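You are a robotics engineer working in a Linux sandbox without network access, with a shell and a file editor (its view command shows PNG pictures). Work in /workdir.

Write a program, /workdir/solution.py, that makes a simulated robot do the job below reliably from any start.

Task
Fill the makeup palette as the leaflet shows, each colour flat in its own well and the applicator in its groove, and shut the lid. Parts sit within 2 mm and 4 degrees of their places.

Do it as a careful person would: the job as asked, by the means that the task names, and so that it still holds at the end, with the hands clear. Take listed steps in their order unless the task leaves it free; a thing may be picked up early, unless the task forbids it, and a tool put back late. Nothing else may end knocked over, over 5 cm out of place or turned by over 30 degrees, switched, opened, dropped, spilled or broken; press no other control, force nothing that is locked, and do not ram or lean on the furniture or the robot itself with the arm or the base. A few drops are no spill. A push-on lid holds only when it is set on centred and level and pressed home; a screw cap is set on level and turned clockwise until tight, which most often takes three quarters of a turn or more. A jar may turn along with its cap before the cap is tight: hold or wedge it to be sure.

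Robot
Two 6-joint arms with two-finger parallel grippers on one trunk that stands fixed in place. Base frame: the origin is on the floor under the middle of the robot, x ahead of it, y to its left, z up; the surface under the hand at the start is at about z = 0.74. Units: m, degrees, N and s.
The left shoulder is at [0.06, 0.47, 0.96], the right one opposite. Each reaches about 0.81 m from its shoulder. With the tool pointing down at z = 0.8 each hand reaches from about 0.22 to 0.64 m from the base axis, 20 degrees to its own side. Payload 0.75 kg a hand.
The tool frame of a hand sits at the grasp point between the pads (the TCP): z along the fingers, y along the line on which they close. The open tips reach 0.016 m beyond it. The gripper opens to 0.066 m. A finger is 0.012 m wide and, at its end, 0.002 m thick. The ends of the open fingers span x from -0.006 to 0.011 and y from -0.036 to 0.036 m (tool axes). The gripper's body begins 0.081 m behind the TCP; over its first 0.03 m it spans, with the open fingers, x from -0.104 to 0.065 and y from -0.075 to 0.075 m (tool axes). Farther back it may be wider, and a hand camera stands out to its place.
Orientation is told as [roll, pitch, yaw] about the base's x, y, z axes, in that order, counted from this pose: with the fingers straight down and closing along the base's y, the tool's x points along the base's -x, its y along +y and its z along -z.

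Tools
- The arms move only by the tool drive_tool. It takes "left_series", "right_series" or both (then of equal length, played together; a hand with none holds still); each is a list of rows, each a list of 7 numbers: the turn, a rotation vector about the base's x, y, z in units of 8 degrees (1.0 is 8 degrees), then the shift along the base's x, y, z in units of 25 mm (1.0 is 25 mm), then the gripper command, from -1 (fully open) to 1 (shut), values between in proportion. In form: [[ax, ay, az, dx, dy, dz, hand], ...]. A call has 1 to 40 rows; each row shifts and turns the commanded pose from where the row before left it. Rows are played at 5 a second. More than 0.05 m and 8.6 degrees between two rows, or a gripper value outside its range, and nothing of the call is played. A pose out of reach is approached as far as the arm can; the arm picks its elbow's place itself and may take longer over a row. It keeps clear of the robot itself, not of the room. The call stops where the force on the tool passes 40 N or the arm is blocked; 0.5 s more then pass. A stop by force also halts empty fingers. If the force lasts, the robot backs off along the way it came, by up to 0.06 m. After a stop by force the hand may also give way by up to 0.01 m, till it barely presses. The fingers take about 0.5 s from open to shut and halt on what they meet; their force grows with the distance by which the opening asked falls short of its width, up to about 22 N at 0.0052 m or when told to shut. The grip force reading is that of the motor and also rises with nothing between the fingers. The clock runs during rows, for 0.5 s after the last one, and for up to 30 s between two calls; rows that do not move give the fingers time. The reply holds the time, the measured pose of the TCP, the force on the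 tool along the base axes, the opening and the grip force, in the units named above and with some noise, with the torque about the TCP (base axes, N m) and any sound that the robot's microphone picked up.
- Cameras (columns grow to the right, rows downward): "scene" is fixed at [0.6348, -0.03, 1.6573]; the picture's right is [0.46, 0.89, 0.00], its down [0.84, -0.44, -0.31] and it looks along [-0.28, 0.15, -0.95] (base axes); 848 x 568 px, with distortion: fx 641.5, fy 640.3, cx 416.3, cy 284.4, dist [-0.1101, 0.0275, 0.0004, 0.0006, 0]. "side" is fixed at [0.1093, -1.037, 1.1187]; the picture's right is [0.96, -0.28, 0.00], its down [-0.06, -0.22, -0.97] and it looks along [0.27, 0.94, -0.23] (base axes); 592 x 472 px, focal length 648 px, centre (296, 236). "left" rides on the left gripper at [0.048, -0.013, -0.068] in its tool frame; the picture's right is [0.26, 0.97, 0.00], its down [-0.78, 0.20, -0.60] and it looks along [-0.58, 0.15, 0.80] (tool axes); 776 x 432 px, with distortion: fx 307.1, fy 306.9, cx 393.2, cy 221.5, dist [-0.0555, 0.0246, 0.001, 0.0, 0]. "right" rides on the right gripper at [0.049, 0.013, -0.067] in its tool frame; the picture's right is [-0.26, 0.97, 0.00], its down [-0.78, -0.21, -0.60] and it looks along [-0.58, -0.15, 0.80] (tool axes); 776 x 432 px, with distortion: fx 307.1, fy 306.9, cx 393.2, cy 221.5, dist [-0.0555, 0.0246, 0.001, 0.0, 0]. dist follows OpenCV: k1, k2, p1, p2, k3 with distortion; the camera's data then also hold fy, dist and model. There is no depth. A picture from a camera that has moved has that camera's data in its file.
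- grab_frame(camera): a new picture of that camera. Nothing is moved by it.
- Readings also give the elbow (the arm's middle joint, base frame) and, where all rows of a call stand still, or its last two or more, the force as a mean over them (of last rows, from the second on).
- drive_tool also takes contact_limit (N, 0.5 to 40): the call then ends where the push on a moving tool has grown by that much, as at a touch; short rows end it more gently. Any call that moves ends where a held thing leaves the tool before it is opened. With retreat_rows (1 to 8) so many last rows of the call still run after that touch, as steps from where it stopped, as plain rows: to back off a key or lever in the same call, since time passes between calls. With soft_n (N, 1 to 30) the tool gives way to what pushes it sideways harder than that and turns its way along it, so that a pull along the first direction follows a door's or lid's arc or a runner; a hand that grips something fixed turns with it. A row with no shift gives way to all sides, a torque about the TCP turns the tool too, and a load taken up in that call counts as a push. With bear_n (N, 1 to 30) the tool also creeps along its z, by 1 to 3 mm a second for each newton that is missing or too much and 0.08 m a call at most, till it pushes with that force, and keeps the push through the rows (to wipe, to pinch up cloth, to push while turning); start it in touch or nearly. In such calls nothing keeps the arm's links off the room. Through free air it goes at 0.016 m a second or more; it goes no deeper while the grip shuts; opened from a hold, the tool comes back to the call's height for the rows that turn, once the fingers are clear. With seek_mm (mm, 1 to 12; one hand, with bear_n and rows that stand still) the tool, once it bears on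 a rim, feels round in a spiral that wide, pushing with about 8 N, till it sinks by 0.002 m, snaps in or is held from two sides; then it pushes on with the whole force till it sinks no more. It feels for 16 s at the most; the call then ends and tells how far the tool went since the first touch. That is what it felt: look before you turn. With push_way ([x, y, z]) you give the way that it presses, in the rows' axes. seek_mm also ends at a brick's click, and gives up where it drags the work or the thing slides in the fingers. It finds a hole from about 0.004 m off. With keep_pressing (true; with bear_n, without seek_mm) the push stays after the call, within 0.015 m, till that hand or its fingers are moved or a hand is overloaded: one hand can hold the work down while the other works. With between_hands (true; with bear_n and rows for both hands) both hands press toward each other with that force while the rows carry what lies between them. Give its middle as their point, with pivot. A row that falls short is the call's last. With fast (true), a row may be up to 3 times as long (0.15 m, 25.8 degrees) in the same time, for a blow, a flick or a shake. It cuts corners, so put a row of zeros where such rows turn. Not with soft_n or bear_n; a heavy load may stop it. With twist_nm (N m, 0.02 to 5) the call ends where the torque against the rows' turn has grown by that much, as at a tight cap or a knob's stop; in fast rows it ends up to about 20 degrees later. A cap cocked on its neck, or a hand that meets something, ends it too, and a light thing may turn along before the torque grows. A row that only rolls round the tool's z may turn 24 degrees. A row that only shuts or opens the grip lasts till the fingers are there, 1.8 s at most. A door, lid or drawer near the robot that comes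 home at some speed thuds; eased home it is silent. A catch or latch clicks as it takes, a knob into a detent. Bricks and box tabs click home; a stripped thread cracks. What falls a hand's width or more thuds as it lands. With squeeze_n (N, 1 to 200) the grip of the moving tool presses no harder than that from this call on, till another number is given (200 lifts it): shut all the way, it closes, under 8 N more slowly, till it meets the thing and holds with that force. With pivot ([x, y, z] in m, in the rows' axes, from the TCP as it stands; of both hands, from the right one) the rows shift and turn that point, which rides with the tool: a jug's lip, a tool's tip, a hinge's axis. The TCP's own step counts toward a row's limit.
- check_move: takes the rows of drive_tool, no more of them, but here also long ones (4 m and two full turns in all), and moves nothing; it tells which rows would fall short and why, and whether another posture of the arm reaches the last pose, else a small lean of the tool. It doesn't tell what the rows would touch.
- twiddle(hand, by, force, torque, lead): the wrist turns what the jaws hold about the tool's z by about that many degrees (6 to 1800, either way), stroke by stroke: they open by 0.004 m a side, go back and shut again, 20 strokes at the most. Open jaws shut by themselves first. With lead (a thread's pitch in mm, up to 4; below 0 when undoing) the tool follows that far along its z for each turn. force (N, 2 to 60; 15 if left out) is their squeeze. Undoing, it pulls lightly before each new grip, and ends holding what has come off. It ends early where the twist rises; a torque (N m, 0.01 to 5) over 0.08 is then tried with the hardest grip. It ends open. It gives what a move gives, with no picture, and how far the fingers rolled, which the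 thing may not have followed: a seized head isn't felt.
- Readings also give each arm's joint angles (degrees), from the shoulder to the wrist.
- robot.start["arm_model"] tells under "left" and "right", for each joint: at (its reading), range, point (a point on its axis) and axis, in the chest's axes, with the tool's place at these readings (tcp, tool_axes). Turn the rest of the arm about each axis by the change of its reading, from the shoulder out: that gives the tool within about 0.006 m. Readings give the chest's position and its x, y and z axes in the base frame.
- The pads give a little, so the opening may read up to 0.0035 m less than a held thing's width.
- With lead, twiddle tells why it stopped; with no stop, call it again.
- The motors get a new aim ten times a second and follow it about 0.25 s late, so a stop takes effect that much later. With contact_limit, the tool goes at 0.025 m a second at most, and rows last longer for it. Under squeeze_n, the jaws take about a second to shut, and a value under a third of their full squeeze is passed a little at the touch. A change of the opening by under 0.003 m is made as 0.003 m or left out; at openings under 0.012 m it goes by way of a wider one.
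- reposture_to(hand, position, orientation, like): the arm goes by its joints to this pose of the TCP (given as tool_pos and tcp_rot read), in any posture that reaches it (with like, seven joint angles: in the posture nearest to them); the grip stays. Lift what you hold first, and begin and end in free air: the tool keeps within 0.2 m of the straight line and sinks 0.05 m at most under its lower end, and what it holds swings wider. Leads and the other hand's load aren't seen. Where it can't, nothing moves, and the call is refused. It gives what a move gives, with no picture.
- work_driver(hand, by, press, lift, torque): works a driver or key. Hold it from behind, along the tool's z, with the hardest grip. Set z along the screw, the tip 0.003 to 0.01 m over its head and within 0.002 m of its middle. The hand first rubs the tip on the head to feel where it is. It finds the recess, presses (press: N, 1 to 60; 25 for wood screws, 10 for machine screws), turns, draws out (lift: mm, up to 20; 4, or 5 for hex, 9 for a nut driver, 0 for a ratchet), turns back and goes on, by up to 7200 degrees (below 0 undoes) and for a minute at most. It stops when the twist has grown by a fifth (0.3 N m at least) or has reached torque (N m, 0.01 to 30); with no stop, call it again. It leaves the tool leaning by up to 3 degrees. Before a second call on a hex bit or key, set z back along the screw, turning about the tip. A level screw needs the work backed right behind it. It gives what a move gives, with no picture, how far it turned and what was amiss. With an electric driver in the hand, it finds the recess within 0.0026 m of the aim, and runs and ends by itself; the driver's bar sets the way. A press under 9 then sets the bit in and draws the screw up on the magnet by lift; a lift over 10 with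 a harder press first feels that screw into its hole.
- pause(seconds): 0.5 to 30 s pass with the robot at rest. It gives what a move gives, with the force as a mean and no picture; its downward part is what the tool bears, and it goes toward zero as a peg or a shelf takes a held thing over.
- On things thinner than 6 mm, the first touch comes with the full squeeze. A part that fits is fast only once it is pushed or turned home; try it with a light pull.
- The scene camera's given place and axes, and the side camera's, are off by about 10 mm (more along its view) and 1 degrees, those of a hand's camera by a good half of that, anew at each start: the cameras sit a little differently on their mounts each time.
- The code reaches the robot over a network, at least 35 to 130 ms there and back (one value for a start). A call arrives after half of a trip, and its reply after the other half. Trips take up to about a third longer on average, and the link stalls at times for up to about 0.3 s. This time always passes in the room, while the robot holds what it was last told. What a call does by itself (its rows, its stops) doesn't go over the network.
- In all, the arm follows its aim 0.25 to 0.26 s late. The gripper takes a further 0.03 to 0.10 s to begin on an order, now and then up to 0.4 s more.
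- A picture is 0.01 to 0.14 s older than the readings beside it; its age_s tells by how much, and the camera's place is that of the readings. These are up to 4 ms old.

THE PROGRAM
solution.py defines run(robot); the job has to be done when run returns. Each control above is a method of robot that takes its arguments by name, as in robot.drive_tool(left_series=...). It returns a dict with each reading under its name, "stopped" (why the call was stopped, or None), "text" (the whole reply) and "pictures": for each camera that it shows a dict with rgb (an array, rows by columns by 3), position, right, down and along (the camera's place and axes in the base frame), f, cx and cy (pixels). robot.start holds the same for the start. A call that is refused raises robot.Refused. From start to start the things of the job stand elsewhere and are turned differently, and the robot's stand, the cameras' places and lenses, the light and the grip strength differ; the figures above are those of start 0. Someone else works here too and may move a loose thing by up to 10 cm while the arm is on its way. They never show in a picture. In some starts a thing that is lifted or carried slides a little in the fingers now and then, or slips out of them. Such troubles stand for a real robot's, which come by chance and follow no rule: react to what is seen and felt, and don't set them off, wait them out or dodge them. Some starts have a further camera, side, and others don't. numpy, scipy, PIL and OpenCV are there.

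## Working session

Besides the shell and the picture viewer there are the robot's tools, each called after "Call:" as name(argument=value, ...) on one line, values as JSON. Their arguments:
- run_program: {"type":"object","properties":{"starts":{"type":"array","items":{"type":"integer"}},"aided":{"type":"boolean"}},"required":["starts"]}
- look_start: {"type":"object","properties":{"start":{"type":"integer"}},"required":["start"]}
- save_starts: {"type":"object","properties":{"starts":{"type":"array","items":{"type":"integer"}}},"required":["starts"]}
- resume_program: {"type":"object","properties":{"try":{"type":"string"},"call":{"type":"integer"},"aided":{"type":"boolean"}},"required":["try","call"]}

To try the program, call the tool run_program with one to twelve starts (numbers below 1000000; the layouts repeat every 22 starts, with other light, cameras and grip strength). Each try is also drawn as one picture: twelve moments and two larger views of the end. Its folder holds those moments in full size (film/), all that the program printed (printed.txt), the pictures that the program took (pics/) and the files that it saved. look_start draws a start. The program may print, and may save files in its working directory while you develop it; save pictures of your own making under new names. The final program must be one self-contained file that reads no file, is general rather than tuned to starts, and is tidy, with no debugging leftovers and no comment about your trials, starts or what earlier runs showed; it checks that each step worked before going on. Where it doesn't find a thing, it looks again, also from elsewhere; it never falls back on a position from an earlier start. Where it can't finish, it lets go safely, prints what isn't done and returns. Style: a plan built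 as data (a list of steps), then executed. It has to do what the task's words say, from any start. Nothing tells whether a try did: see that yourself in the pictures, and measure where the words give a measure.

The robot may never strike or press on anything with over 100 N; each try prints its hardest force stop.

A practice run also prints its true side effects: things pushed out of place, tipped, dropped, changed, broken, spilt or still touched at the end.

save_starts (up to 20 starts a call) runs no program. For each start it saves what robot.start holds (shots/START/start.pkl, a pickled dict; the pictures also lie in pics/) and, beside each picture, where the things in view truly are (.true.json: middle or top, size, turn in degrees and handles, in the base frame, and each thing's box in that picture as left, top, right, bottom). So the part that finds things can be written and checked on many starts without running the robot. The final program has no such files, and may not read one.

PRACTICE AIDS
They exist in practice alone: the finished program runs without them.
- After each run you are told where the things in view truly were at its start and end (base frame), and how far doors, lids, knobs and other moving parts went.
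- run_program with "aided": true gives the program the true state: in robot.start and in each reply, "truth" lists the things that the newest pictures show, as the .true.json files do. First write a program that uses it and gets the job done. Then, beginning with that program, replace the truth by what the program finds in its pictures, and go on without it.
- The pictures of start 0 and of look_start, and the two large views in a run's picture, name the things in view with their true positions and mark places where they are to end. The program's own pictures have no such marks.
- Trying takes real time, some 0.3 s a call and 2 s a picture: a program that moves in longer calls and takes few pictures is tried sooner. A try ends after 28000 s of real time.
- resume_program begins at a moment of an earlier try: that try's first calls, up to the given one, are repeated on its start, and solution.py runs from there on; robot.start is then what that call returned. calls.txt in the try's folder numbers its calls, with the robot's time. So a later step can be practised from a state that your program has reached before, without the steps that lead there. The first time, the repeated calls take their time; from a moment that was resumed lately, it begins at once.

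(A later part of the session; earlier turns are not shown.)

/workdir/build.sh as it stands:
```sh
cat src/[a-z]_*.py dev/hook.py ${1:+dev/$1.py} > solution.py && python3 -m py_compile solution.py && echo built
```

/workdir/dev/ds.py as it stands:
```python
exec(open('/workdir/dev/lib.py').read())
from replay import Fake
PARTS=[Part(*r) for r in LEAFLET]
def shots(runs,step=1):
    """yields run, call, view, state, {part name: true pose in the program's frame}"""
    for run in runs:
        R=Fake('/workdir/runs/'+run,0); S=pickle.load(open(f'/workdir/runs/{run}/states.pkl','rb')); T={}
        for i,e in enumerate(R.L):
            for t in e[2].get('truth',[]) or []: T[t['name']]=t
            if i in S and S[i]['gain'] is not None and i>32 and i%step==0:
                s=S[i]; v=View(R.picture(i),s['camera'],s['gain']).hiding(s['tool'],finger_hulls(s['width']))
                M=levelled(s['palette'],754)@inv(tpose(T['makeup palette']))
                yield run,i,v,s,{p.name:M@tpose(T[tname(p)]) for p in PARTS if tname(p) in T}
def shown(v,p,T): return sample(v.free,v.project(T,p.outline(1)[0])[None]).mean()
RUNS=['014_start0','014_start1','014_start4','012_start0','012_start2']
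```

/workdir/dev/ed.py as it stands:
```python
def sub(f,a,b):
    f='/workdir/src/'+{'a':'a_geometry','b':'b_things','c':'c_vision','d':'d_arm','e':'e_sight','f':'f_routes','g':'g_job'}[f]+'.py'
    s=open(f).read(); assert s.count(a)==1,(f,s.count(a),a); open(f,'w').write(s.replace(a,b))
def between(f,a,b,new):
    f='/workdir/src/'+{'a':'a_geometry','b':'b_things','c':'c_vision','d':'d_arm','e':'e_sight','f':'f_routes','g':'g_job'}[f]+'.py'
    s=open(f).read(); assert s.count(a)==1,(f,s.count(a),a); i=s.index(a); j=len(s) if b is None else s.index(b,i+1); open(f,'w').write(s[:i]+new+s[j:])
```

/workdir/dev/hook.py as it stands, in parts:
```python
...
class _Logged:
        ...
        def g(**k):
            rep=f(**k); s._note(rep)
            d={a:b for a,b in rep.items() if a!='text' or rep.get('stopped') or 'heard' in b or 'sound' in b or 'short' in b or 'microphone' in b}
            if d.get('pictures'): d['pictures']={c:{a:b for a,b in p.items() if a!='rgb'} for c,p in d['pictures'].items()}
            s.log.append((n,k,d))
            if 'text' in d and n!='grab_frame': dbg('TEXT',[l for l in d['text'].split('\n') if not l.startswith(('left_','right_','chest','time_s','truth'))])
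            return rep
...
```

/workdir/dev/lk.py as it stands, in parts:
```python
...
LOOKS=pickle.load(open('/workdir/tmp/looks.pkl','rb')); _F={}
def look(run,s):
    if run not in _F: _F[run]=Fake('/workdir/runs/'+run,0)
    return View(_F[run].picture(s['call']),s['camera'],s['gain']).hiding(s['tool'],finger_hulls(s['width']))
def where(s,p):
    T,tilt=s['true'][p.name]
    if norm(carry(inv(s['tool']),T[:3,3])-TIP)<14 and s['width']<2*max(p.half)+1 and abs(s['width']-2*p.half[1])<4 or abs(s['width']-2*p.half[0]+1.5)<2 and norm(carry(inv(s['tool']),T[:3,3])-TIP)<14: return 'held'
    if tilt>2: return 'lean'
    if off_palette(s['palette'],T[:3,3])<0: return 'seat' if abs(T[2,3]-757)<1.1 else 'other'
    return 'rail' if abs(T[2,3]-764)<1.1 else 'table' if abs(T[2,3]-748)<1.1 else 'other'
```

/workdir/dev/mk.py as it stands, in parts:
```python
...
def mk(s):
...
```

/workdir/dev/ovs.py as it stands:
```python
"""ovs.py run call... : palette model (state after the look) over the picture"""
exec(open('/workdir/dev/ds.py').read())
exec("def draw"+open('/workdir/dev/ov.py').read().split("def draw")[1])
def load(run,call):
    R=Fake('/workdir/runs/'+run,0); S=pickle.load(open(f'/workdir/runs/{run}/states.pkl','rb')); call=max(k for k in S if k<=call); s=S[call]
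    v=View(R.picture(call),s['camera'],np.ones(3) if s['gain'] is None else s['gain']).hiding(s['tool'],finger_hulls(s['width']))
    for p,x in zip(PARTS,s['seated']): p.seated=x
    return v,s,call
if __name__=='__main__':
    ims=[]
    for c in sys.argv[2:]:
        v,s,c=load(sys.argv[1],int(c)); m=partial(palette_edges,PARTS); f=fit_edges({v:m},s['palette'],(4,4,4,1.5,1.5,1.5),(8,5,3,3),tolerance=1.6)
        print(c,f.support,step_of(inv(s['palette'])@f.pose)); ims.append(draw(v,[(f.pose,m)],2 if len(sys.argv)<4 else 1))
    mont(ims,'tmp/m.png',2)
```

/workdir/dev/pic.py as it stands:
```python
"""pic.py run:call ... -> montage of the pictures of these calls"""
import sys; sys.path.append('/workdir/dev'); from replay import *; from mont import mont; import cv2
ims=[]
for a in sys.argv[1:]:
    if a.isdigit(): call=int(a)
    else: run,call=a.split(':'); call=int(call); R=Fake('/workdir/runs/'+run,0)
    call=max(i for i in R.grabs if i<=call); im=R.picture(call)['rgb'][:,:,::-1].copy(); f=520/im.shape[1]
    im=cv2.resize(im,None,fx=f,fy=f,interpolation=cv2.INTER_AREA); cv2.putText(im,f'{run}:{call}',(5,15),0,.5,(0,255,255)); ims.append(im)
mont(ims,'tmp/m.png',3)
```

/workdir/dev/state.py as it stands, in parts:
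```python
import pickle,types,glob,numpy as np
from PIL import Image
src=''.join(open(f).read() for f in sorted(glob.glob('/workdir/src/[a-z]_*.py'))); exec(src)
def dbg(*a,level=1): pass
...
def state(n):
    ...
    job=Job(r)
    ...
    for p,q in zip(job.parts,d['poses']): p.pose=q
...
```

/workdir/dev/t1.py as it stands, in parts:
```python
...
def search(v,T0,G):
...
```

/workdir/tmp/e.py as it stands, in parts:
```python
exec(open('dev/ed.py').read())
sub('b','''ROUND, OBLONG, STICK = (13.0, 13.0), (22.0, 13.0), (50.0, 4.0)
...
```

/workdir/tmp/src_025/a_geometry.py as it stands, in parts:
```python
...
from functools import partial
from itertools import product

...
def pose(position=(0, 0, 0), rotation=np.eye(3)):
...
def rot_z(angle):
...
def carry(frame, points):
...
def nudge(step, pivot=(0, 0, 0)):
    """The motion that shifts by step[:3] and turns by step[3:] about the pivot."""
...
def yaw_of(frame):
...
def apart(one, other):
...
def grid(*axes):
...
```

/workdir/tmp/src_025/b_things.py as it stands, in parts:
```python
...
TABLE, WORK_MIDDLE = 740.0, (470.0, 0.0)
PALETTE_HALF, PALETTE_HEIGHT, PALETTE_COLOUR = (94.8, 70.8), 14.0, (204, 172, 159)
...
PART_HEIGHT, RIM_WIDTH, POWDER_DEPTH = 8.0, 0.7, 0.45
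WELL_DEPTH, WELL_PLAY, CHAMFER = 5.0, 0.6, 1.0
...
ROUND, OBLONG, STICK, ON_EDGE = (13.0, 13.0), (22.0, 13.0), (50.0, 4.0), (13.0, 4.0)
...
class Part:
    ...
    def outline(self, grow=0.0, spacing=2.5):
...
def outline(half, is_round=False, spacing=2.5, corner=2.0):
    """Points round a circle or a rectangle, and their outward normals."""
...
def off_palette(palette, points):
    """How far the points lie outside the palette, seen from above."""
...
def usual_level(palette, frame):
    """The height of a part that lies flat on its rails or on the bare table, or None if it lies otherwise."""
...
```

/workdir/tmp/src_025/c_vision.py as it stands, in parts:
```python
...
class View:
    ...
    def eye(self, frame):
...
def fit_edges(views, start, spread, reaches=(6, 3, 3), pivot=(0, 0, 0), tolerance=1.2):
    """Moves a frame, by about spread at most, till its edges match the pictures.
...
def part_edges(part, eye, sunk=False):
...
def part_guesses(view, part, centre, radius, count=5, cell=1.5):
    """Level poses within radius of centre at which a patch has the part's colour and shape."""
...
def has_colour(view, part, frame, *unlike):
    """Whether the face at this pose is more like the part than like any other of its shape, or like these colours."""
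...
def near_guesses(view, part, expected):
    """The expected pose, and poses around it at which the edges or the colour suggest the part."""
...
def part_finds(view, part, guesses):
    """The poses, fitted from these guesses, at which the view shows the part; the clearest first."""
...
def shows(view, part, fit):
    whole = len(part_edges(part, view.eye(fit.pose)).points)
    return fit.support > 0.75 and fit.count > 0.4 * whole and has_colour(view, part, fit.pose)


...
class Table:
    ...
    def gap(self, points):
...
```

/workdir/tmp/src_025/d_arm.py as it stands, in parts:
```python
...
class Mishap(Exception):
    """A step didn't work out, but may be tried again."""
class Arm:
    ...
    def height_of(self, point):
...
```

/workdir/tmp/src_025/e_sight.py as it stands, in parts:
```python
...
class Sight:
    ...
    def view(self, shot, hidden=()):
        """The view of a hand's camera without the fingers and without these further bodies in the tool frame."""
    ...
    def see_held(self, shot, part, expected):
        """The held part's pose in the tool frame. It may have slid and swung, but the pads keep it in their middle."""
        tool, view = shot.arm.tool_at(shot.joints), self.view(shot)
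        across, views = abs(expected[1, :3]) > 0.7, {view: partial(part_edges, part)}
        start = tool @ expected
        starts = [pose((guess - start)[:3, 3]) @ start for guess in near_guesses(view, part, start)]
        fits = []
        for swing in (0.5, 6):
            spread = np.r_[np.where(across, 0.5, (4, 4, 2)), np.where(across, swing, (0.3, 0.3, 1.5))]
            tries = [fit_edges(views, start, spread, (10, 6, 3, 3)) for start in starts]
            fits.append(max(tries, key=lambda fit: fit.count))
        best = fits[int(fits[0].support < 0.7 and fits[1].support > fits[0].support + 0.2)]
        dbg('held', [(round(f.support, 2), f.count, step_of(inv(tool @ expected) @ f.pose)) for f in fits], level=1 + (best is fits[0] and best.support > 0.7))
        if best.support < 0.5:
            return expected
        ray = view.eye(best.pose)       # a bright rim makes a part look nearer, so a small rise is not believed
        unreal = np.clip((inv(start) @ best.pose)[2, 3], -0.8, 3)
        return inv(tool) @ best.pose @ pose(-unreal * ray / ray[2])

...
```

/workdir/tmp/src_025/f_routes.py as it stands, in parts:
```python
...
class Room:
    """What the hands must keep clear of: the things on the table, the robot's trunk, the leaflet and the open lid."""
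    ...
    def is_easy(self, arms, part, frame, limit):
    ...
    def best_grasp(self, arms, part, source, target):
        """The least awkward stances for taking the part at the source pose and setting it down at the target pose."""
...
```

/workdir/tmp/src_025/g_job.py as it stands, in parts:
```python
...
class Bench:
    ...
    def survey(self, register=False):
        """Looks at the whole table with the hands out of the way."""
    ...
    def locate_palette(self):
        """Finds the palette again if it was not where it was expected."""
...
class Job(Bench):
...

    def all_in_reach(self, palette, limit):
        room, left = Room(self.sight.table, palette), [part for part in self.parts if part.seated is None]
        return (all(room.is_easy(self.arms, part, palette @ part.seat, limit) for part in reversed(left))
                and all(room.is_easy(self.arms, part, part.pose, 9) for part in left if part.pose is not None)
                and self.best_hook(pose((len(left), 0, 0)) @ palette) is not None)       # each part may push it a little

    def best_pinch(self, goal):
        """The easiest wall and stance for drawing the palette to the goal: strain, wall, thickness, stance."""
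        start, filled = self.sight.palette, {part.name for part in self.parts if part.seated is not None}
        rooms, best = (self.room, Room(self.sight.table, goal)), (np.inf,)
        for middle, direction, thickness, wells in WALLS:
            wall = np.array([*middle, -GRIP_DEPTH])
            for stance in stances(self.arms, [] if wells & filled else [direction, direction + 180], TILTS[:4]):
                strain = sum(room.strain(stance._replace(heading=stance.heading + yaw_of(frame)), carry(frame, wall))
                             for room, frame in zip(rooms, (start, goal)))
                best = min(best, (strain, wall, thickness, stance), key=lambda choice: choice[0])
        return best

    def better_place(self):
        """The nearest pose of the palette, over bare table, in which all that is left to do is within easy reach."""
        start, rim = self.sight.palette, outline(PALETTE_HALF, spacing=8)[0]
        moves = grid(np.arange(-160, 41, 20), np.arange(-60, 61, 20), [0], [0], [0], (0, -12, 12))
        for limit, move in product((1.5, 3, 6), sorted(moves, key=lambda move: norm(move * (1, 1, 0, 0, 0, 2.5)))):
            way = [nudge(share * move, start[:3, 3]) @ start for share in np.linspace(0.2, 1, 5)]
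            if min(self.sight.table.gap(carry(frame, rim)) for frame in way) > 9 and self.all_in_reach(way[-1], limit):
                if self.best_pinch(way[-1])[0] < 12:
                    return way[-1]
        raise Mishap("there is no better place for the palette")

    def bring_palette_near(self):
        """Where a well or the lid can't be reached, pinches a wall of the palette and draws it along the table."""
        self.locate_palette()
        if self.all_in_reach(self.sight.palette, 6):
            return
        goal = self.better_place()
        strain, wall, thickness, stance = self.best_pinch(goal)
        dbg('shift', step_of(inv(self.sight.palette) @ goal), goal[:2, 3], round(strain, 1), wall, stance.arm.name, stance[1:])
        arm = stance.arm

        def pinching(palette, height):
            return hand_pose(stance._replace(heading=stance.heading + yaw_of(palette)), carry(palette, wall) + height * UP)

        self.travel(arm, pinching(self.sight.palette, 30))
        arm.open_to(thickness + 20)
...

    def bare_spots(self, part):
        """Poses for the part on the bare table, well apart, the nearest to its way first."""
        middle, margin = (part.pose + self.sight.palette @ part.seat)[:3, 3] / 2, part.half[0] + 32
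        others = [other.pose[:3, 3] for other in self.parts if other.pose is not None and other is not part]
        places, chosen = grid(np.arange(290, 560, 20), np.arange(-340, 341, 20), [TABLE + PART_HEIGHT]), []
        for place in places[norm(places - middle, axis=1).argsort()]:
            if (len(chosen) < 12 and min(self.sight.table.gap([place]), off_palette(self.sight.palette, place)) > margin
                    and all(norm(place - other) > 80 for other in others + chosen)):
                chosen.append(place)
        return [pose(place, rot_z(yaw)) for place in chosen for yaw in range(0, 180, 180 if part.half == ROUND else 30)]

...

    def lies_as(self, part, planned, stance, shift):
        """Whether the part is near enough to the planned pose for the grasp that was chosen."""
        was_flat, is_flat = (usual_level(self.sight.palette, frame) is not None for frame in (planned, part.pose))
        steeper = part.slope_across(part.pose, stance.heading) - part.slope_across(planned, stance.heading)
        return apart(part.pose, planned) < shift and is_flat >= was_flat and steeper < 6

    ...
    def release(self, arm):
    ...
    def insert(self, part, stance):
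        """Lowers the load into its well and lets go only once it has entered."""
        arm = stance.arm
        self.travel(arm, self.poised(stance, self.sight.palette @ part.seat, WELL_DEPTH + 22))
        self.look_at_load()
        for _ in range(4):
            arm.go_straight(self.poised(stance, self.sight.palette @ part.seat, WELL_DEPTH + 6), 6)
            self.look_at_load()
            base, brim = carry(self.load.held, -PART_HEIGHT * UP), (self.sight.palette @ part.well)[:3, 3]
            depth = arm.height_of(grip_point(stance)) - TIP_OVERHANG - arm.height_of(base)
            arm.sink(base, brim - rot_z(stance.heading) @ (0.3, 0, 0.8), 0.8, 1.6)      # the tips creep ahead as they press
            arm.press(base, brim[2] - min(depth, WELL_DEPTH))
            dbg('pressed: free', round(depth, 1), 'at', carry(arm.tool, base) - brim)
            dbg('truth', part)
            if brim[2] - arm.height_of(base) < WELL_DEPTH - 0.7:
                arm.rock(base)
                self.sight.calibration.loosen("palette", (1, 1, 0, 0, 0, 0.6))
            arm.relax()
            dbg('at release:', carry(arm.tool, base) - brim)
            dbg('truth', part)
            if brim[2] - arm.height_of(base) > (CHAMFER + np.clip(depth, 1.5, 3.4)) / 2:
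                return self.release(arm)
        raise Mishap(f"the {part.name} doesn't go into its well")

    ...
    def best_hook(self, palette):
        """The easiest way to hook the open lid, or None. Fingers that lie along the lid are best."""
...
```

```bash
cd /workdir; cat > dev/rel.py <<'E'
import re,sys,glob,numpy as np
np.set_printoptions(suppress=True,precision=1,linewidth=200)
def nums(s): return np.array([float(x) for x in re.findall(r'-?\d+\.?\d*(?:e-?\d+)?',s)])
rows=[]
for run in sorted(sum((glob.glob(f'/workdir/runs/{p}*') for p in sys.argv[1:]),[])):
    L=open(run+'/debug.txt').read().split('\n'); rel=None; tries=0
    for i,l in enumerate(L):
        m=re.match(r'\[(\d+)\] pressed: free (\S+) at \[(.*?)\]',l)
        if m: pc=int(m[1]); free=float(m[2]); pr=nums(m[3]); tries+=1
        m=re.match(r'\[(\d+)\] at release: \[(.*?)\]',l)
        if m:
            t=L[i+1]; rel=(int(m[1]),nums(m[2]),nums(re.search(r'\[([^\]]*)\] tilt',t)[1]) if 'TRUTH' in t else None,re.search(r'tilt (\S+)',t)[1] if 'TRUTH' in t else None)
        m=re.match(r'\[\d+\] lie (\w+) (\S+) (\d+) \[(.*?)\] highest (\S+)',l)
        if m and rel:
            t=L[i+1]
            rows.append((float(m[5])>2.3,np.hypot(*rel[1][:2]),run[-11:],rel[0],m[1],'rock' if rel[0]-pc>1 else '-',tries,free,pr,rel[1],rel[2],rel[3],t[t.find('[',3):t.find('yaw')],m[5])); rel=None; tries=0
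rows.sort(key=lambda r:-r[1])
print(len(rows),'rocked',sum(r[5]=='rock' for r in rows),'fail rocked',sum(r[0] for r in rows if r[5]=='rock'),'fail unrocked',sum(r[0] for r in rows if r[5]!='rock'))
for r in rows:
    if r[0] or r[1]>2.6: print('FAIL' if r[0] else 'ok  ',round(r[1],1),*r[2:])
print(np.percentile([r[1] for r in rows if not r[0]],[50,75,90,95,99]))
E
python3 dev/rel.py 024 025; python3 dev/pic.py 025_start59:545 547 025_start55:646
```

```text
336 rocked 274 fail rocked 25 fail unrocked 1
FAIL 6.8 025_start55 626 applicator rock 4 5.4 [ 2.9  3.1 -1.8] [-1.9  6.5 -3.9] [-6.9 -0.5  6. ] 3 [-6.87 -0.54  5.  ] tilt 3  5.6
FAIL 4.4 024_start25 711 applicator rock 1 5.6 [ 0.3  1.  -3.6] [ 0.6  4.4 -3.2] [-4.9 -0.1  6. ] 3 [-4.91 -0.15  5.  ] tilt 3  5.6
FAIL 4.1 025_start65 616 applicator rock 1 5.0 [ 0.7  0.9 -3.5] [ 0.3  4.1 -3.2] [-2.9 -0.8  5. ] 3 [-2.87 -0.84  5.  ] tilt 3  3.8
ok   3.0 025_start65 201 orange rock 1 4.8 [ 0.6 -0.8 -2.9] [ 2.9 -0.8 -5.5] [0.1 0.4 3. ] 2 [0.05 0.39 3.  ] tilt 0  0.4
FAIL 2.8 024_start41 246 purple rock 1 4.8 [ 1.  -0.9 -4. ] [ 2.3 -1.7 -4.5] [0.4 0.2 5. ] 9 [0.47 0.77 5.  ] tilt 10  4.3
ok   2.8 025_start60 604 brown rock 1 3.2 [ 0.5 -0.7 -2.9] [-0.2 -2.8 -2.6] [-0.4 -0.7  5. ] 1 [-0.44 -0.74  3.  ] tilt 0  0.4
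FAIL 2.8 024_start23 788 brown rock 1 4.0 [ 1.7 -2.3 -2.8] [ 2.4 -1.4 -4.3] [2.9 2.8 6. ] 14 [0.95 3.06 6.  ] tilt 16  6.9
ok   2.6 024_start32 633 applicator rock 2 4.9 [ 1.7  0.8 -3. ] [ 2.6  0.1 -4.2] [0.1 0.4 4. ] 1 [-0.87 -0.71  3.  ] tilt 0  0.4
FAIL 2.3 025_start60 476 green rock 1 3.9 [ 0.6 -0.1 -3. ] [ 1.1 -2.  -2.5] [1.4 1.5 7. ] 2 [1.4  1.48 5.  ] tilt 11  4.0
FAIL 2.0 024_start42 129 yellow rock 1 3.8 [ 1.8  0.6 -3.3] [ 1.9  0.3 -3.8] [ 0.3 -0.6  5. ] 8 [-0.73 -0.56  5.  ] tilt 8  3.3
FAIL 2.0 024_start42 516 green rock 1 4.6 [ 1.  -1.6 -2.5] [ 0.7 -1.9 -3.2] [ 1.5 -0.2  5. ] 10 [ 1.52 -0.16  5.  ] tilt 10  5.0
FAIL 1.9 025_start61 298 purple rock 1 3.4 [ 0.2 -1.1 -2.1] [ 1.4 -1.3 -3.4] [0.6 1.1 5. ] 9 [-0.38  0.89  5.  ] tilt 10  3.9
FAIL 1.9 024_start23 455 orange rock 1 4.0 [ 0.6  0.1 -3.3] [ 1.9  0.  -2.4] [0.1 1.9 7. ] 12 [-0.85  1.99  6.  ] tilt 14  5.9
FAIL 1.8 025_start60 75 white rock 2 0.8 [-1.2  0.5 -0.4] [-1.  -1.5 -1.4] [ 1.7 -0.4  8. ] 1 [ 4.73 -0.25  7.  ] tilt 18  7.0
FAIL 1.6 025_start59 558 blusher rock 1 3.8 [ 0.5  1.  -3. ] [-0.3  1.6 -2.7] [-7.4  0.2  6. ] 7 [-7.38  0.22  6.  ] tilt 7  6.8
FAIL 1.6 024_start41 481 brown rock 2 3.0 [ 1.  -0.5 -3.1] [ 1.6  0.1 -3.4] [0.4 1.6 6. ] 11 [-1.58  1.82  6.  ] tilt 13  5.1
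FAIL 1.5 024_start23 274 yellow rock 1 4.3 [ 0.9  0.7 -3.7] [ 1.4  0.5 -3.5] [-0.3  0.9  6. ] 10 [-0.2   1.91  5.  ] tilt 12  4.8
FAIL 1.5 024_start25 307 blue rock 1 2.5 [ 0.3  0.1 -2.2] [ 1.3 -0.7 -2.6] [ 0.6 -0.6  6. ] 4 [-3.79  3.05  7.  ] tilt 19  8.0
FAIL 1.4 025_start52 91 white rock 2 4.4 [ 1.  -0.3 -3.5] [ 1.4  0.2 -5. ] [0.4 1.  5. ] 9 [0.36 1.   5.  ] tilt 8  2.5
FAIL 1.2 025_start60 644 black rock 1 4.0 [ 1.2 -1.6 -1.3] [ 0.6 -1.1 -3.8] [0.6 0.2 5. ] 9 [0.57 0.2  5.  ] tilt 9  3.7
FAIL 1.1 024_start23 1280 applicator - 1 4.4 [ 0.2  1.1 -4.3] [ 0.1  1.1 -4.3] [-1.   0.9  5. ] 2 [-0.03  0.79  5.  ] tilt 2  5.4
FAIL 1.0 024_start35 437 green rock 1 4.1 [ 1.  -0.4 -3.3] [ 1.  -0.  -3.5] [0.1 0.5 5. ] 8 [0.09 0.5  5.  ] tilt 8  3.4
FAIL 0.9 024_start23 1188 applicator rock 1 4.9 [ 0.2  0.7 -3.5] [-0.1  0.9 -3.7] [-1.   0.9  5. ] 3 [-1.02  0.95  5.  ] tilt 3  6.2
FAIL 0.9 025_start63 238 purple rock 1 2.8 [ 0.4  0.1 -2.6] [ 0.8 -0.4 -2.5] [0.5 0.8 6. ] 3 [ 0.38 -0.22  5.  ] tilt 7  3.3
FAIL 0.7 024_start23 106 yellow rock 1 2.3 [ 1.2  0.8 -1.2] [ 0.6  0.4 -2.2] [-0.2  1.9  6. ] 7 [-0.2   1.91  5.  ] tilt 12  4.7
FAIL 0.6 025_start50 67 white rock 1 4.4 [ 0.2  0.9 -3.9] [ 0.3 -0.5 -4.5] [1.4 0.2 6. ] 2 [ 3.47 -0.56  6.  ] tilt 16  5.9
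FAIL 0.5 024_start23 191 yellow rock 1 3.9 [ 0.4  0.4 -3.5] [ 0.4  0.3 -3.8] [-0.2  1.9  6. ] 11 [-0.2   1.91  6.  ] tilt 12  5.3
FAIL 0.5 025_start63 409 green rock 1 4.8 [ 0.6 -0.2 -3.6] [-0.  -0.5 -4.3] [ 1.1 -0.3  5. ] 9 [ 1.11 -0.29  5.  ] tilt 9  3.9
FAIL 0.4 024_start23 883 brown rock 1 5.0 [-0.2  0.3 -4.1] [-0.4 -0.2 -4.9] [0.5 0.1 5. ] 8 [-0.46  0.23  5.  ] tilt 7  2.6
[0.9 1.3 1.7 2.  2.6]
```

View /workdir/tmp/m.png

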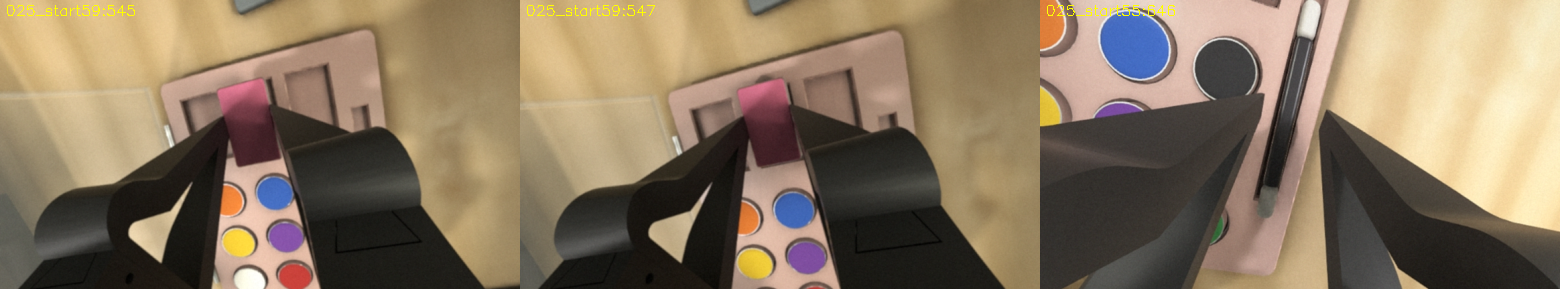

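```bash
cd /workdir; cat tmp/t10.py; cat dev/lk.py; cat dev/cache.py | head -30
```

```text
exec(open('/workdir/dev/lk.py').read())
rng=np.random.default_rng(0)
for name in sys.argv[1:]:
    p=[p for p in PARTS if p.name==name][0]; res={}
    for run,L in LOOKS.items():
        for s in L:
            if p.name not in s['true']: continue
            T,tilt=s['true'][p.name]; w=where(s,p)
            if w=='held' or norm((s['camera']-T)[:3,3])>135 or len(res.get(w,[]))>70: continue
            v=look(run,s)
            if shown(v,p,T)<0.85: continue
            F=part_finds(v,p,near_guesses(v,p,pose(rng.normal(0,1.2,3))@T))
            res.setdefault(w,[]).append([np.nan]*3 if not F else [apart(F[0],T),F[0][2,3]-T[2,3],lean_of(F[0])-tilt])
    for w,r in res.items():
        r=np.array(r); ok=r[~np.isnan(r[:,0])]; print(name,w,len(r),'none',len(r)-len(ok),*([] if not len(ok) else ['xy',np.percentile(ok[:,0],(50,90,100)).round(1),'z',np.percentile(ok[:,1],(0,10,50,90,100)).round(1),'lean',np.percentile(ok[:,2],(0,50,90,100)).round()]))
exec(open('/workdir/dev/ovs.py').read().split("if __name__")[0])
np.set_printoptions(legacy='1.25',precision=2,suppress=True)
LOOKS=pickle.load(open('/workdir/tmp/looks.pkl','rb')); _F={}
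def look(run,s):
    if run not in _F: _F[run]=Fake('/workdir/runs/'+run,0)
    return View(_F[run].picture(s['call']),s['camera'],s['gain']).hiding(s['tool'],finger_hulls(s['width']))
def where(s,p):
    T,tilt=s['true'][p.name]
    if norm(carry(inv(s['tool']),T[:3,3])-TIP)<14 and s['width']<2*max(p.half)+1 and abs(s['width']-2*p.half[1])<4 or abs(s['width']-2*p.half[0]+1.5)<2 and norm(carry(inv(s['tool']),T[:3,3])-TIP)<14: return 'held'
    if tilt>2: return 'lean'
    if off_palette(s['palette'],T[:3,3])<0: return 'seat' if abs(T[2,3]-757)<1.1 else 'other'
    return 'rail' if abs(T[2,3]-764)<1.1 else 'table' if abs(T[2,3]-748)<1.1 else 'other'
"""builds tmp/looks.pkl: for each run, list of (call, state with median gain, truth poses in the program's frame)"""
exec(open('/workdir/dev/ovs.py').read().split("if __name__")[0])
out={}
for run in sys.argv[1:]:
    R=Fake('/workdir/runs/'+run,0); S=pickle.load(open(f'/workdir/runs/{run}/states.pkl','rb')); T={}; cols={'left':[],'right':[]}; L=[]
    for i,e in enumerate(R.L):
        for t in e[2].get('truth',[]) or []: T[t['name']]=t
        if i in S and S[i]['gain'] is not None and i>32:
            s=dict(S[i]); v=View(R.picture(i),s['camera']).hiding(s['tool'],finger_hulls(s['width']))
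            c=v.colour_at(s['palette'],grid(np.arange(-86,30,36),(-46,-10,26,62),[0]))
            if c is not None: cols[s['arm']].append((c[0] if c[0]<245 else max(c[0],1.24*c[1]),c[1],c[2]))
            M=levelled(s['palette'],754)@inv(tpose(T['makeup palette']))
            s['true']={p.name:(M@tpose(T[tname(p)]),T[tname(p)].get('tilt',0)) for p in PARTS if tname(p) in T}; s['call']=i; L.append(s)
    for s in L: s['gain']=PALETTE_COLOUR/np.median(cols[s['arm']],0)
    out[run]=L
old=pickle.load(open('tmp/looks.pkl','rb')) if os.path.exists('tmp/looks.pkl') else {}
pickle.dump({**old,**out},open('tmp/looks.pkl','wb'))
```

```bash
cd /workdir; python3 dev/cache.py 025_start55 025_start65 025_start59 025_start60 025_start61 024_start23 024_start25 2>&1 | tail -3; cat > tmp/u4.py <<'E'
exec(open('/workdir/dev/lk.py').read())
rng=np.random.default_rng(0); p=PARTS[-1]; true=[]; false=[]
rec=[]
def shows(view,part,fit):
    whole=len(part_edges(part,view.eye(fit.pose)).points)
    if fit.count>0.35*whole and has_colour(view,part,fit.pose): rec.append((fit.support,fit.count/whole,fit.pose))
    return True
for run,L in LOOKS.items():
    if not run.startswith(('024','025')): continue
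    n=0
    for s in L:
        if p.name not in s['true']: continue
        T,tilt=s['true'][p.name]; w=where(s,p)
        if w=='held': continue
        v=look(run,s); seat=s['palette']@p.seat
        if norm((s['camera']-T)[:3,3])<135 and shown(v,p,T)>0.75:
            rec.clear(); part_finds(v,p,near_guesses(v,p,pose(rng.normal(0,1.2,3))@T))
            true.append((max([r[0] for r in rec if apart(r[2],T)<3],default=0),run,s['call'],w))
        elif apart(T,seat)>60 and shown(v,p,seat)>0.7 and n<12 and rng.random()<.4:
            n+=1; rec.clear(); part_finds(v,p,near_guesses(v,p,seat)+part_guesses(v,p,seat[:3,3],120))
            false.append((max([r[0] for r in rec if apart(r[2],T)>20],default=0),run,s['call']))
print(len(true),[ (round(a,2),*b) for a,*b in sorted(true)[:16]]); print(len(false),[(round(a,2),*b) for a,*b in sorted(false)[::-1][:8]])
E
time python3 tmp/u4.py
```

```text
68 [(0, '024_start32', 418, 'rail'), (0, '025_start59', 717, 'rail'), (0.65, '024_start23', 1291, 'other'), (0.66, '025_start55', 646, 'lean'), (0.68, '024_start23', 1199, 'lean'), (0.72, '024_start32', 637, 'seat'), (0.74, '024_start23', 1206, 'lean'), (0.75, '025_start55', 681, 'lean'), (0.75, '025_start65', 635, 'lean'), (0.77, '024_start37', 804, 'seat'), (0.78, '024_start23', 1192, 'lean'), (0.78, '024_start23', 1335, 'table'), (0.78, '025_start55', 630, 'lean'), (0.78, '025_start55', 644, 'lean'), (0.79, '025_start55', 635, 'lean'), (0.81, '024_start23', 1251, 'table')]
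80 [(0.56, '024_start26', 65), (0.53, '024_start26', 446), (0.42, '024_start32', 533), (0.41, '024_start41', 492), (0.38, '025_start55', 328), (0, '025_start65', 539), (0, '025_start65', 411), (0, '025_start65', 370)]
real	2m1.843s
user	2m0.297s
sys	0m1.246s
```

```bash
cd /workdir; head -c 1500 tmp/t32.py; python3 dev/pic.py 024_start32:418 025_start59:717 024_start26:65
```

```text
exec(open('/workdir/dev/ds.py').read())
np.set_printoptions(suppress=True,precision=2,linewidth=200,legacy='1.25')
SC=pickle.load(open('tmp/scenes.pkl','rb')); F={}
def pic(run,i):
    if run not in F: F[run]=Fake('/workdir/runs/'+run,0)
    return F[run].picture(i)
def what(s,P):
    d=[(norm(1000*np.array(t['centre'][:2])-P[:2,3]),n.split()[0],t.get('tilt',0)) for n,t in s['T'].items() if 'pan' in n or 'appl' in n]
    return min(d) if min(d)[0]<14 else ('-',P[:2,3].round(),'pal',carry(inv(s['palette']),P[:3,3])[:2].round())
if __name__=='__main__':
  for s in SC:
    v=View(pic(s['run'],s['call']),s['camera'],s['gain']); o=[]
    for half in (ROUND,OBLONG):
        back=Part(BACK,half,(0,0),METAL)
        o+=[(half[0],what(s,f)) for f in part_finds(v,back,part_guesses(v,back,np.array([*WORK_MIDDLE,RAIL_LEVEL]),400))]
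    want=[n.split()[0] for n,t in s['T'].items() if 'pan' in n and t.get('tilt',0)>150]
    got=[w[1] for _,w in o if w[0]!='-' and w[2]>150]; false=[x for x in o if x[1][0]=='-' or x[1][2]<150]
    if set(want)-set(got) or false: print(s['run'],s['call'],'missed',set(want)-set(got),'false',false)
```

View /workdir/tmp/m.png

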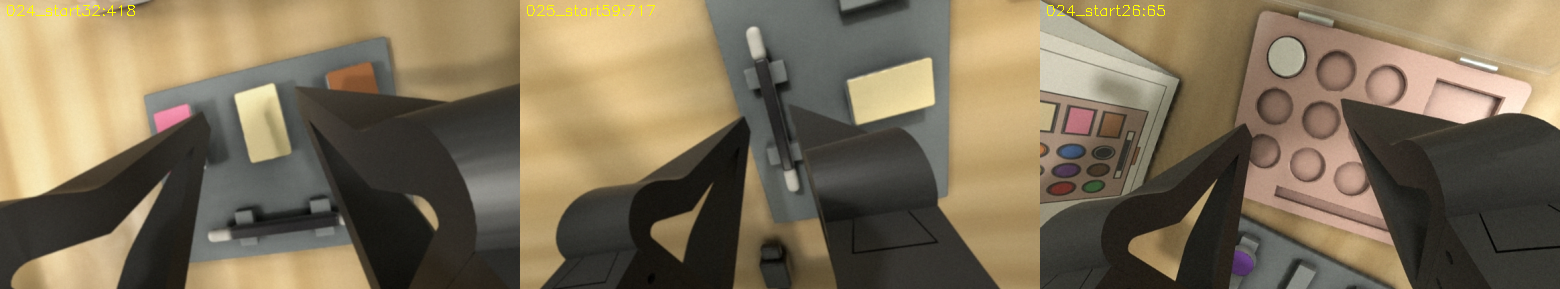

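```bash
cd /workdir; cat > tmp/e40.py <<'E'
exec(open('dev/ed.py').read())
sub('c','''    whole = len(part_edges(part, view.eye(fit.pose)).points)
    return fit.support > 0.75 and fit.count''','''    whole = len(part_edges(part, view.eye(fit.pose)).points)
    needed = 0.63 if part.half == STICK else 0.75       # one of its tips may lie in the hand's shadow
    return fit.support > needed and fit.count''')
sub('e','''            tries = [fit_edges(views, start, spread, (10, 6, 3, 3)) for start in starts]
            fits.append(max(tries, key=lambda fit: fit.count))''','''            tries = [fit_edges(views, guess, spread, (10, 6, 3, 3)) for guess in starts]
            fits.append(max(tries, key=lambda fit: fit.count - 0.5 * apart(fit.pose, start)))''')
sub('g','''            if brim[2] - arm.height_of(base) > (CHAMFER + np.clip(depth, 1.5, 3.4)) / 2:
                return self.release(arm)''','''            entered = brim - carry(arm.tool, base)
            if entered[2] > (CHAMFER + np.clip(depth, 1.5, 3.4)) / 2 and norm(entered[:2]) < 3.5:
                return self.release(arm)''')
between('g','    def all_in_reach','    def best_pinch','''    def all_in_reach(self, palette, limit):
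        room, left = Room(self.sight.table, palette), [part for part in self.parts if part.seated is None]
        return (all(room.is_easy(self.arms, part, palette @ part.seat, limit) for part in reversed(left))
                and all(room.is_easy(self.arms, part, part.pose, 9) for part in left if part.pose is not None)
                and self.best_hook(pose((len(left), 0, 0)) @ palette) is not None)       # each part may push it a little

    def hardest_way(self, palette):
        """The strain of the part that is hardest to bring to its well."""
        left = [part for part in self.parts if part.seated is None and part.pose is not None]
        return max((self.easiest_way(part, palette, self.bare_spots(part, palette)).strain for part in left), default=0)

''')
between('g','    def better_place','        strain, wall, thickness, stance = self.best_pinch(goal)','''    def handy_places(self):
        """Poses of the palette, over bare table, in which all that is left to do is within reach; the nearest first."""
        start, rim = self.sight.palette, outline(PALETTE_HALF, spacing=8)[0]
        moves = grid(np.arange(-160, 41, 20), np.arange(-60, 61, 20), [0], [0], [0], (0, -12, 12))
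        for limit, move in product((1.5, 3, 6), sorted(moves, key=lambda move: norm(move * (1, 1, 0, 0, 0, 2.5)))):
            way = [nudge(share * move, start[:3, 3]) @ start for share in np.linspace(0.2, 1, 5)]
            if min(self.sight.table.gap(carry(frame, rim)) for frame in way) > 9 and self.all_in_reach(way[-1], limit):
                if self.best_pinch(way[-1])[0] < 12:
                    yield way[-1]

    def better_place(self):
        """The nearest handy place from which every part has an easy way, or else the least bad of the first few."""
        best, least = None, np.inf
        for place in islice(self.handy_places(), 12):
            strain = self.hardest_way(pose((10, 0, 0)) @ place)
            dbg('place', place[:2, 3], round(yaw_of(place)), round(strain, 1))
            best, least = (place, strain) if strain < least else (best, least)
            if least < 9:
                break
        if best is None:
            raise Mishap("there is no better place for the palette")
        return best

    def bring_palette_near(self):
        """Where a well or the lid can't be reached, pinches a wall of the palette and draws it along the table."""
        self.locate_palette()
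        if self.all_in_reach(self.sight.palette, 6) and self.hardest_way(self.sight.palette) < np.inf:
            return
        goal = self.better_place()
''')
between('g','    def bare_spots','    def lies_as','''    def bare_spots(self, part, palette):
        """Poses for the part on the bare table, well apart: near its way, and midway between the arms."""
        middle, margin = (part.pose + palette @ part.seat)[:3, 3] / 2, part.half[0] + 30
        others = [other.pose[:3, 3] for other in self.parts if other.pose is not None and other is not part]
        places = [place for place in grid(np.arange(290, 560, 20), np.arange(-340, 341, 20), [TABLE + PART_HEIGHT])
                  if min(self.sight.table.gap([place]), off_palette(palette, place)) > margin]
        chosen = []
        for count, remoteness in ((3, lambda place: place[0] + 3 * abs(place[1])), (12, lambda place: norm(place - middle))):
            for place in sorted(places, key=remoteness):
                if len(chosen) < count and all(norm(place - other) > 80 for other in others + chosen):
                    chosen.append(place)
        return [pose(place, rot_z(yaw)) for place in chosen for yaw in range(0, 180, 180 if part.half == ROUND else 30)]

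    def easiest_way(self, part, palette, spots):
        """The first grasp on the way to the well, with the whole way's strain.

        A part that lies askew or awkwardly goes to one of the spots first."""
        room, seat = Room(self.sight.table, palette), palette @ part.seat
        best = room.best_grasp(self.arms, part, part.pose, seat)
        if usual_level(self.sight.palette, part.pose) is None:
            best = best._replace(strain=np.inf)
        for spot in spots if best.strain > 6 else []:
            first = room.best_grasp(self.arms, part, part.pose, spot)
            total = first.strain + 3
            if total < best.strain:
                total += room.best_grasp(self.arms, part, spot, seat).strain
            if total < best.strain:
                best = first._replace(strain=total)
        return best

    def next_grasp(self, part):
        best = self.easiest_way(part, self.sight.palette, [])
        if best.strain > 6:
            self.survey()
            best = self.easiest_way(part, self.sight.palette, self.bare_spots(part, self.sight.palette))
        if best.strain == np.inf:
            self.bring_palette_near()
            raise Mishap(f"no hand can bring the {part.name} to its well")
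        return best

''')
sub('a','from itertools import product','from itertools import islice, product')
E
python3 tmp/e40.py; cat > tmp/u5.py <<'E'
exec(open('dev/state.py').read())
import sys,time
def dbg(*a,level=1):
    if a[0]=='place': print(*a,round(time.time()-t))
job=state(sys.argv[1]); t=time.time()
P=job.better_place(); p=job.parts[9]
for dx in (0,5,10,15):
    Q=pose((dx,0,0))@P; g=job.easiest_way(p,Q,job.bare_spots(p,Q)); print(dx,g.strain,g.target[:2,3],yaw_of(g.target))
E
python3 tmp/u5.py 59 & python3 tmp/u5.py 37 > tmp/o37; wait; cat tmp/o37
```

```text
place [410.4   8.7] 79 inf 14
place [410.4  28.7] 79 inf 26
place [410.4   8.7] 67 inf 37
place [410.4   8.7] 91 inf 49
place [410.4 -11.3] 91 inf 61
place [390.4   8.7] 79 10.8 72
place [390.4 -11.3] 79 27.0 83
place [390.4  28.7] 79 8.6 98
0 8.384403372430747 [ 370. -140.] 0.0
5 9.124758865913204 [ 370. -140.] 0.0
10 8.589482468596756 [ 370. -120.] 0.0
15 9.172966446489436 [ 370. -120.] 0.0
place [410.7   8.9] 79 inf 14
place [410.7   8.9] 67 inf 24
place [410.7   8.9] 91 inf 36
place [410.7 -11.1] 91 inf 46
place [390.7   8.9] 79 10.8 57
place [390.7 -11.1] 79 27.0 68
place [390.7   8.9] 67 27.7 78
place [390.7   8.9] 91 10.5 89
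place [390.7 -11.1] 91 11.2 102
place [370.7   8.9] 79 9.5 115
place [370.7 -11.1] 79 10.5 127
place [370.7  28.9] 79 7.8 140
0 7.4609941792633885 [ 370. -140.] 0.0
5 7.595762730290246 [ 370. -140.] 0.0
10 7.763526212791031 [ 370. -140.] 0.0
15 7.985461637836478 [ 370. -140.] 0.0
```

```bash
cd /workdir; sed -i 's/islice(self.handy_places(), 12)/islice(self.handy_places(), 16)/' src/g_job.py; sh build.sh; cat > tmp/u6.py <<'E'
exec(open('/workdir/dev/mk.py').read())
import time
from multiprocessing import Pool
def f(s):
    job,W=mk(s); t=time.time()
    r=[round(float(job.easiest_way(p,W,job.bare_spots(p,W)).strain),1) for p in job.parts if p.pose is not None]
    return s,job.all_in_reach(W,6),r,round(time.time()-t)
with Pool(2) as pool:
    for r in pool.imap(f,range(22)): print(*r,flush=True)
E
time python3 tmp/u6.py 2>&1 | tail -30
```

```text
built
0 True [0.7, 0.9, 1.6, 0.4, 0.2, 0.5, 0.2, 0.3, 0.3, 0.9, 0.3, 0.2, 1.2] 6
1 True [3.7, 1.3, 4.1, 1.0, 2.2, 3.4, 0.5, 1.1, 3.6, 1.5, 0.3, 0.2, 1.6] 30
2 True [0.8, 0.9, 1.0, 0.3, 0.2, 0.4, 0.2, 0.2, 0.2, 0.9, 0.3, 0.2, 1.5] 6
3 True [2.1, 3.0, 4.4, 0.7, 0.7, 2.6, 0.3, 0.4, 0.9, 0.9, 0.2, 0.2, 2.2] 18
4 True [3.7, 2.2, 4.3, 1.4, 0.9, 5.0, 0.6, 3.8, 1.1, 4.1, 2.9, 3.0, 1.7] 23
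5 True [1.5, 2.7, 4.5, 0.4, 0.5, 1.3, 0.2, 0.3, 0.6, 1.0, 0.2, 1.2, 2.1] 7
6 True [1.6, 0.9, 4.2, 0.8, 0.9, 3.1, 0.3, 0.5, 1.3, 1.6, 0.3, 0.2, 1.0] 17
7 True [2.9, 1.3, 4.0, 1.2, 2.2, 3.4, 0.5, 0.7, 2.4, 1.5, 0.2, 0.2, 2.3] 32
8 True [0.7, 0.9, 1.1, 0.3, 0.2, 0.4, 0.2, 0.2, 0.2, 3.5, 0.4, 0.6, 5.6] 7
9 True [1.4, 2.7, 4.4, 0.4, 0.4, 1.3, 0.2, 0.3, 0.6, 1.0, 0.2, 0.1, 1.9] 7
10 True [7.1, 3.4, 1.7, 2.7, 0.7, 0.6, 1.2, 0.4, 0.3, 4.6, 2.9, 3.5, 3.4] 22
11 True [0.9, 1.8, 3.0, 0.4, 0.3, 0.9, 0.2, 0.4, 0.4, 1.3, 0.3, 0.2, 2.4] 7
12 True [0.7, 0.8, 0.8, 0.3, 0.3, 0.4, 0.2, 0.3, 0.2, 1.0, 0.3, 0.1, 1.6] 7
13 True [1.2, 2.3, 3.8, 0.4, 0.4, 1.1, 0.2, 0.2, 0.5, 1.0, 0.2, 0.2, 2.2] 6
14 True [1.0, 1.9, 3.1, 0.4, 0.3, 0.9, 0.2, 0.3, 0.4, 1.2, 0.3, 0.2, 2.3] 7
15 False [7.8, 8.3, 11.4, 3.6, 4.3, 6.1, 3.6, 3.8, 2.7, inf, 12.0, 24.7, inf] 127
16 True [1.2, 0.9, 4.2, 0.8, 0.9, 3.5, 0.3, 0.6, 1.5, 1.5, 0.2, 0.2, 0.6] 17
17 True [1.4, 0.9, 4.1, 0.7, 0.6, 2.3, 0.3, 0.3, 0.8, 1.6, 0.4, 1.2, 0.9] 16
18 True [0.9, 0.8, 4.4, 1.6, 2.4, 3.4, 0.6, 2.4, 1.5, 1.9, 0.2, 0.2, 0.3] 33
19 True [0.7, 0.8, 1.3, 0.3, 0.3, 0.3, 0.1, 0.2, 0.2, 2.4, 0.9, 0.5, 5.2] 6
20 True [2.3, 1.0, 4.0, 1.1, 2.3, 3.4, 0.5, 0.9, 3.1, 1.4, 0.2, 0.2, 1.1] 31
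21 True [0.8, 1.2, 2.3, 0.3, 0.2, 0.6, 0.2, 0.2, 0.3, 1.2, 0.3, 0.2, 1.2] 7
real	3m51.842s
user	7m24.873s
sys	0m0.674s
```

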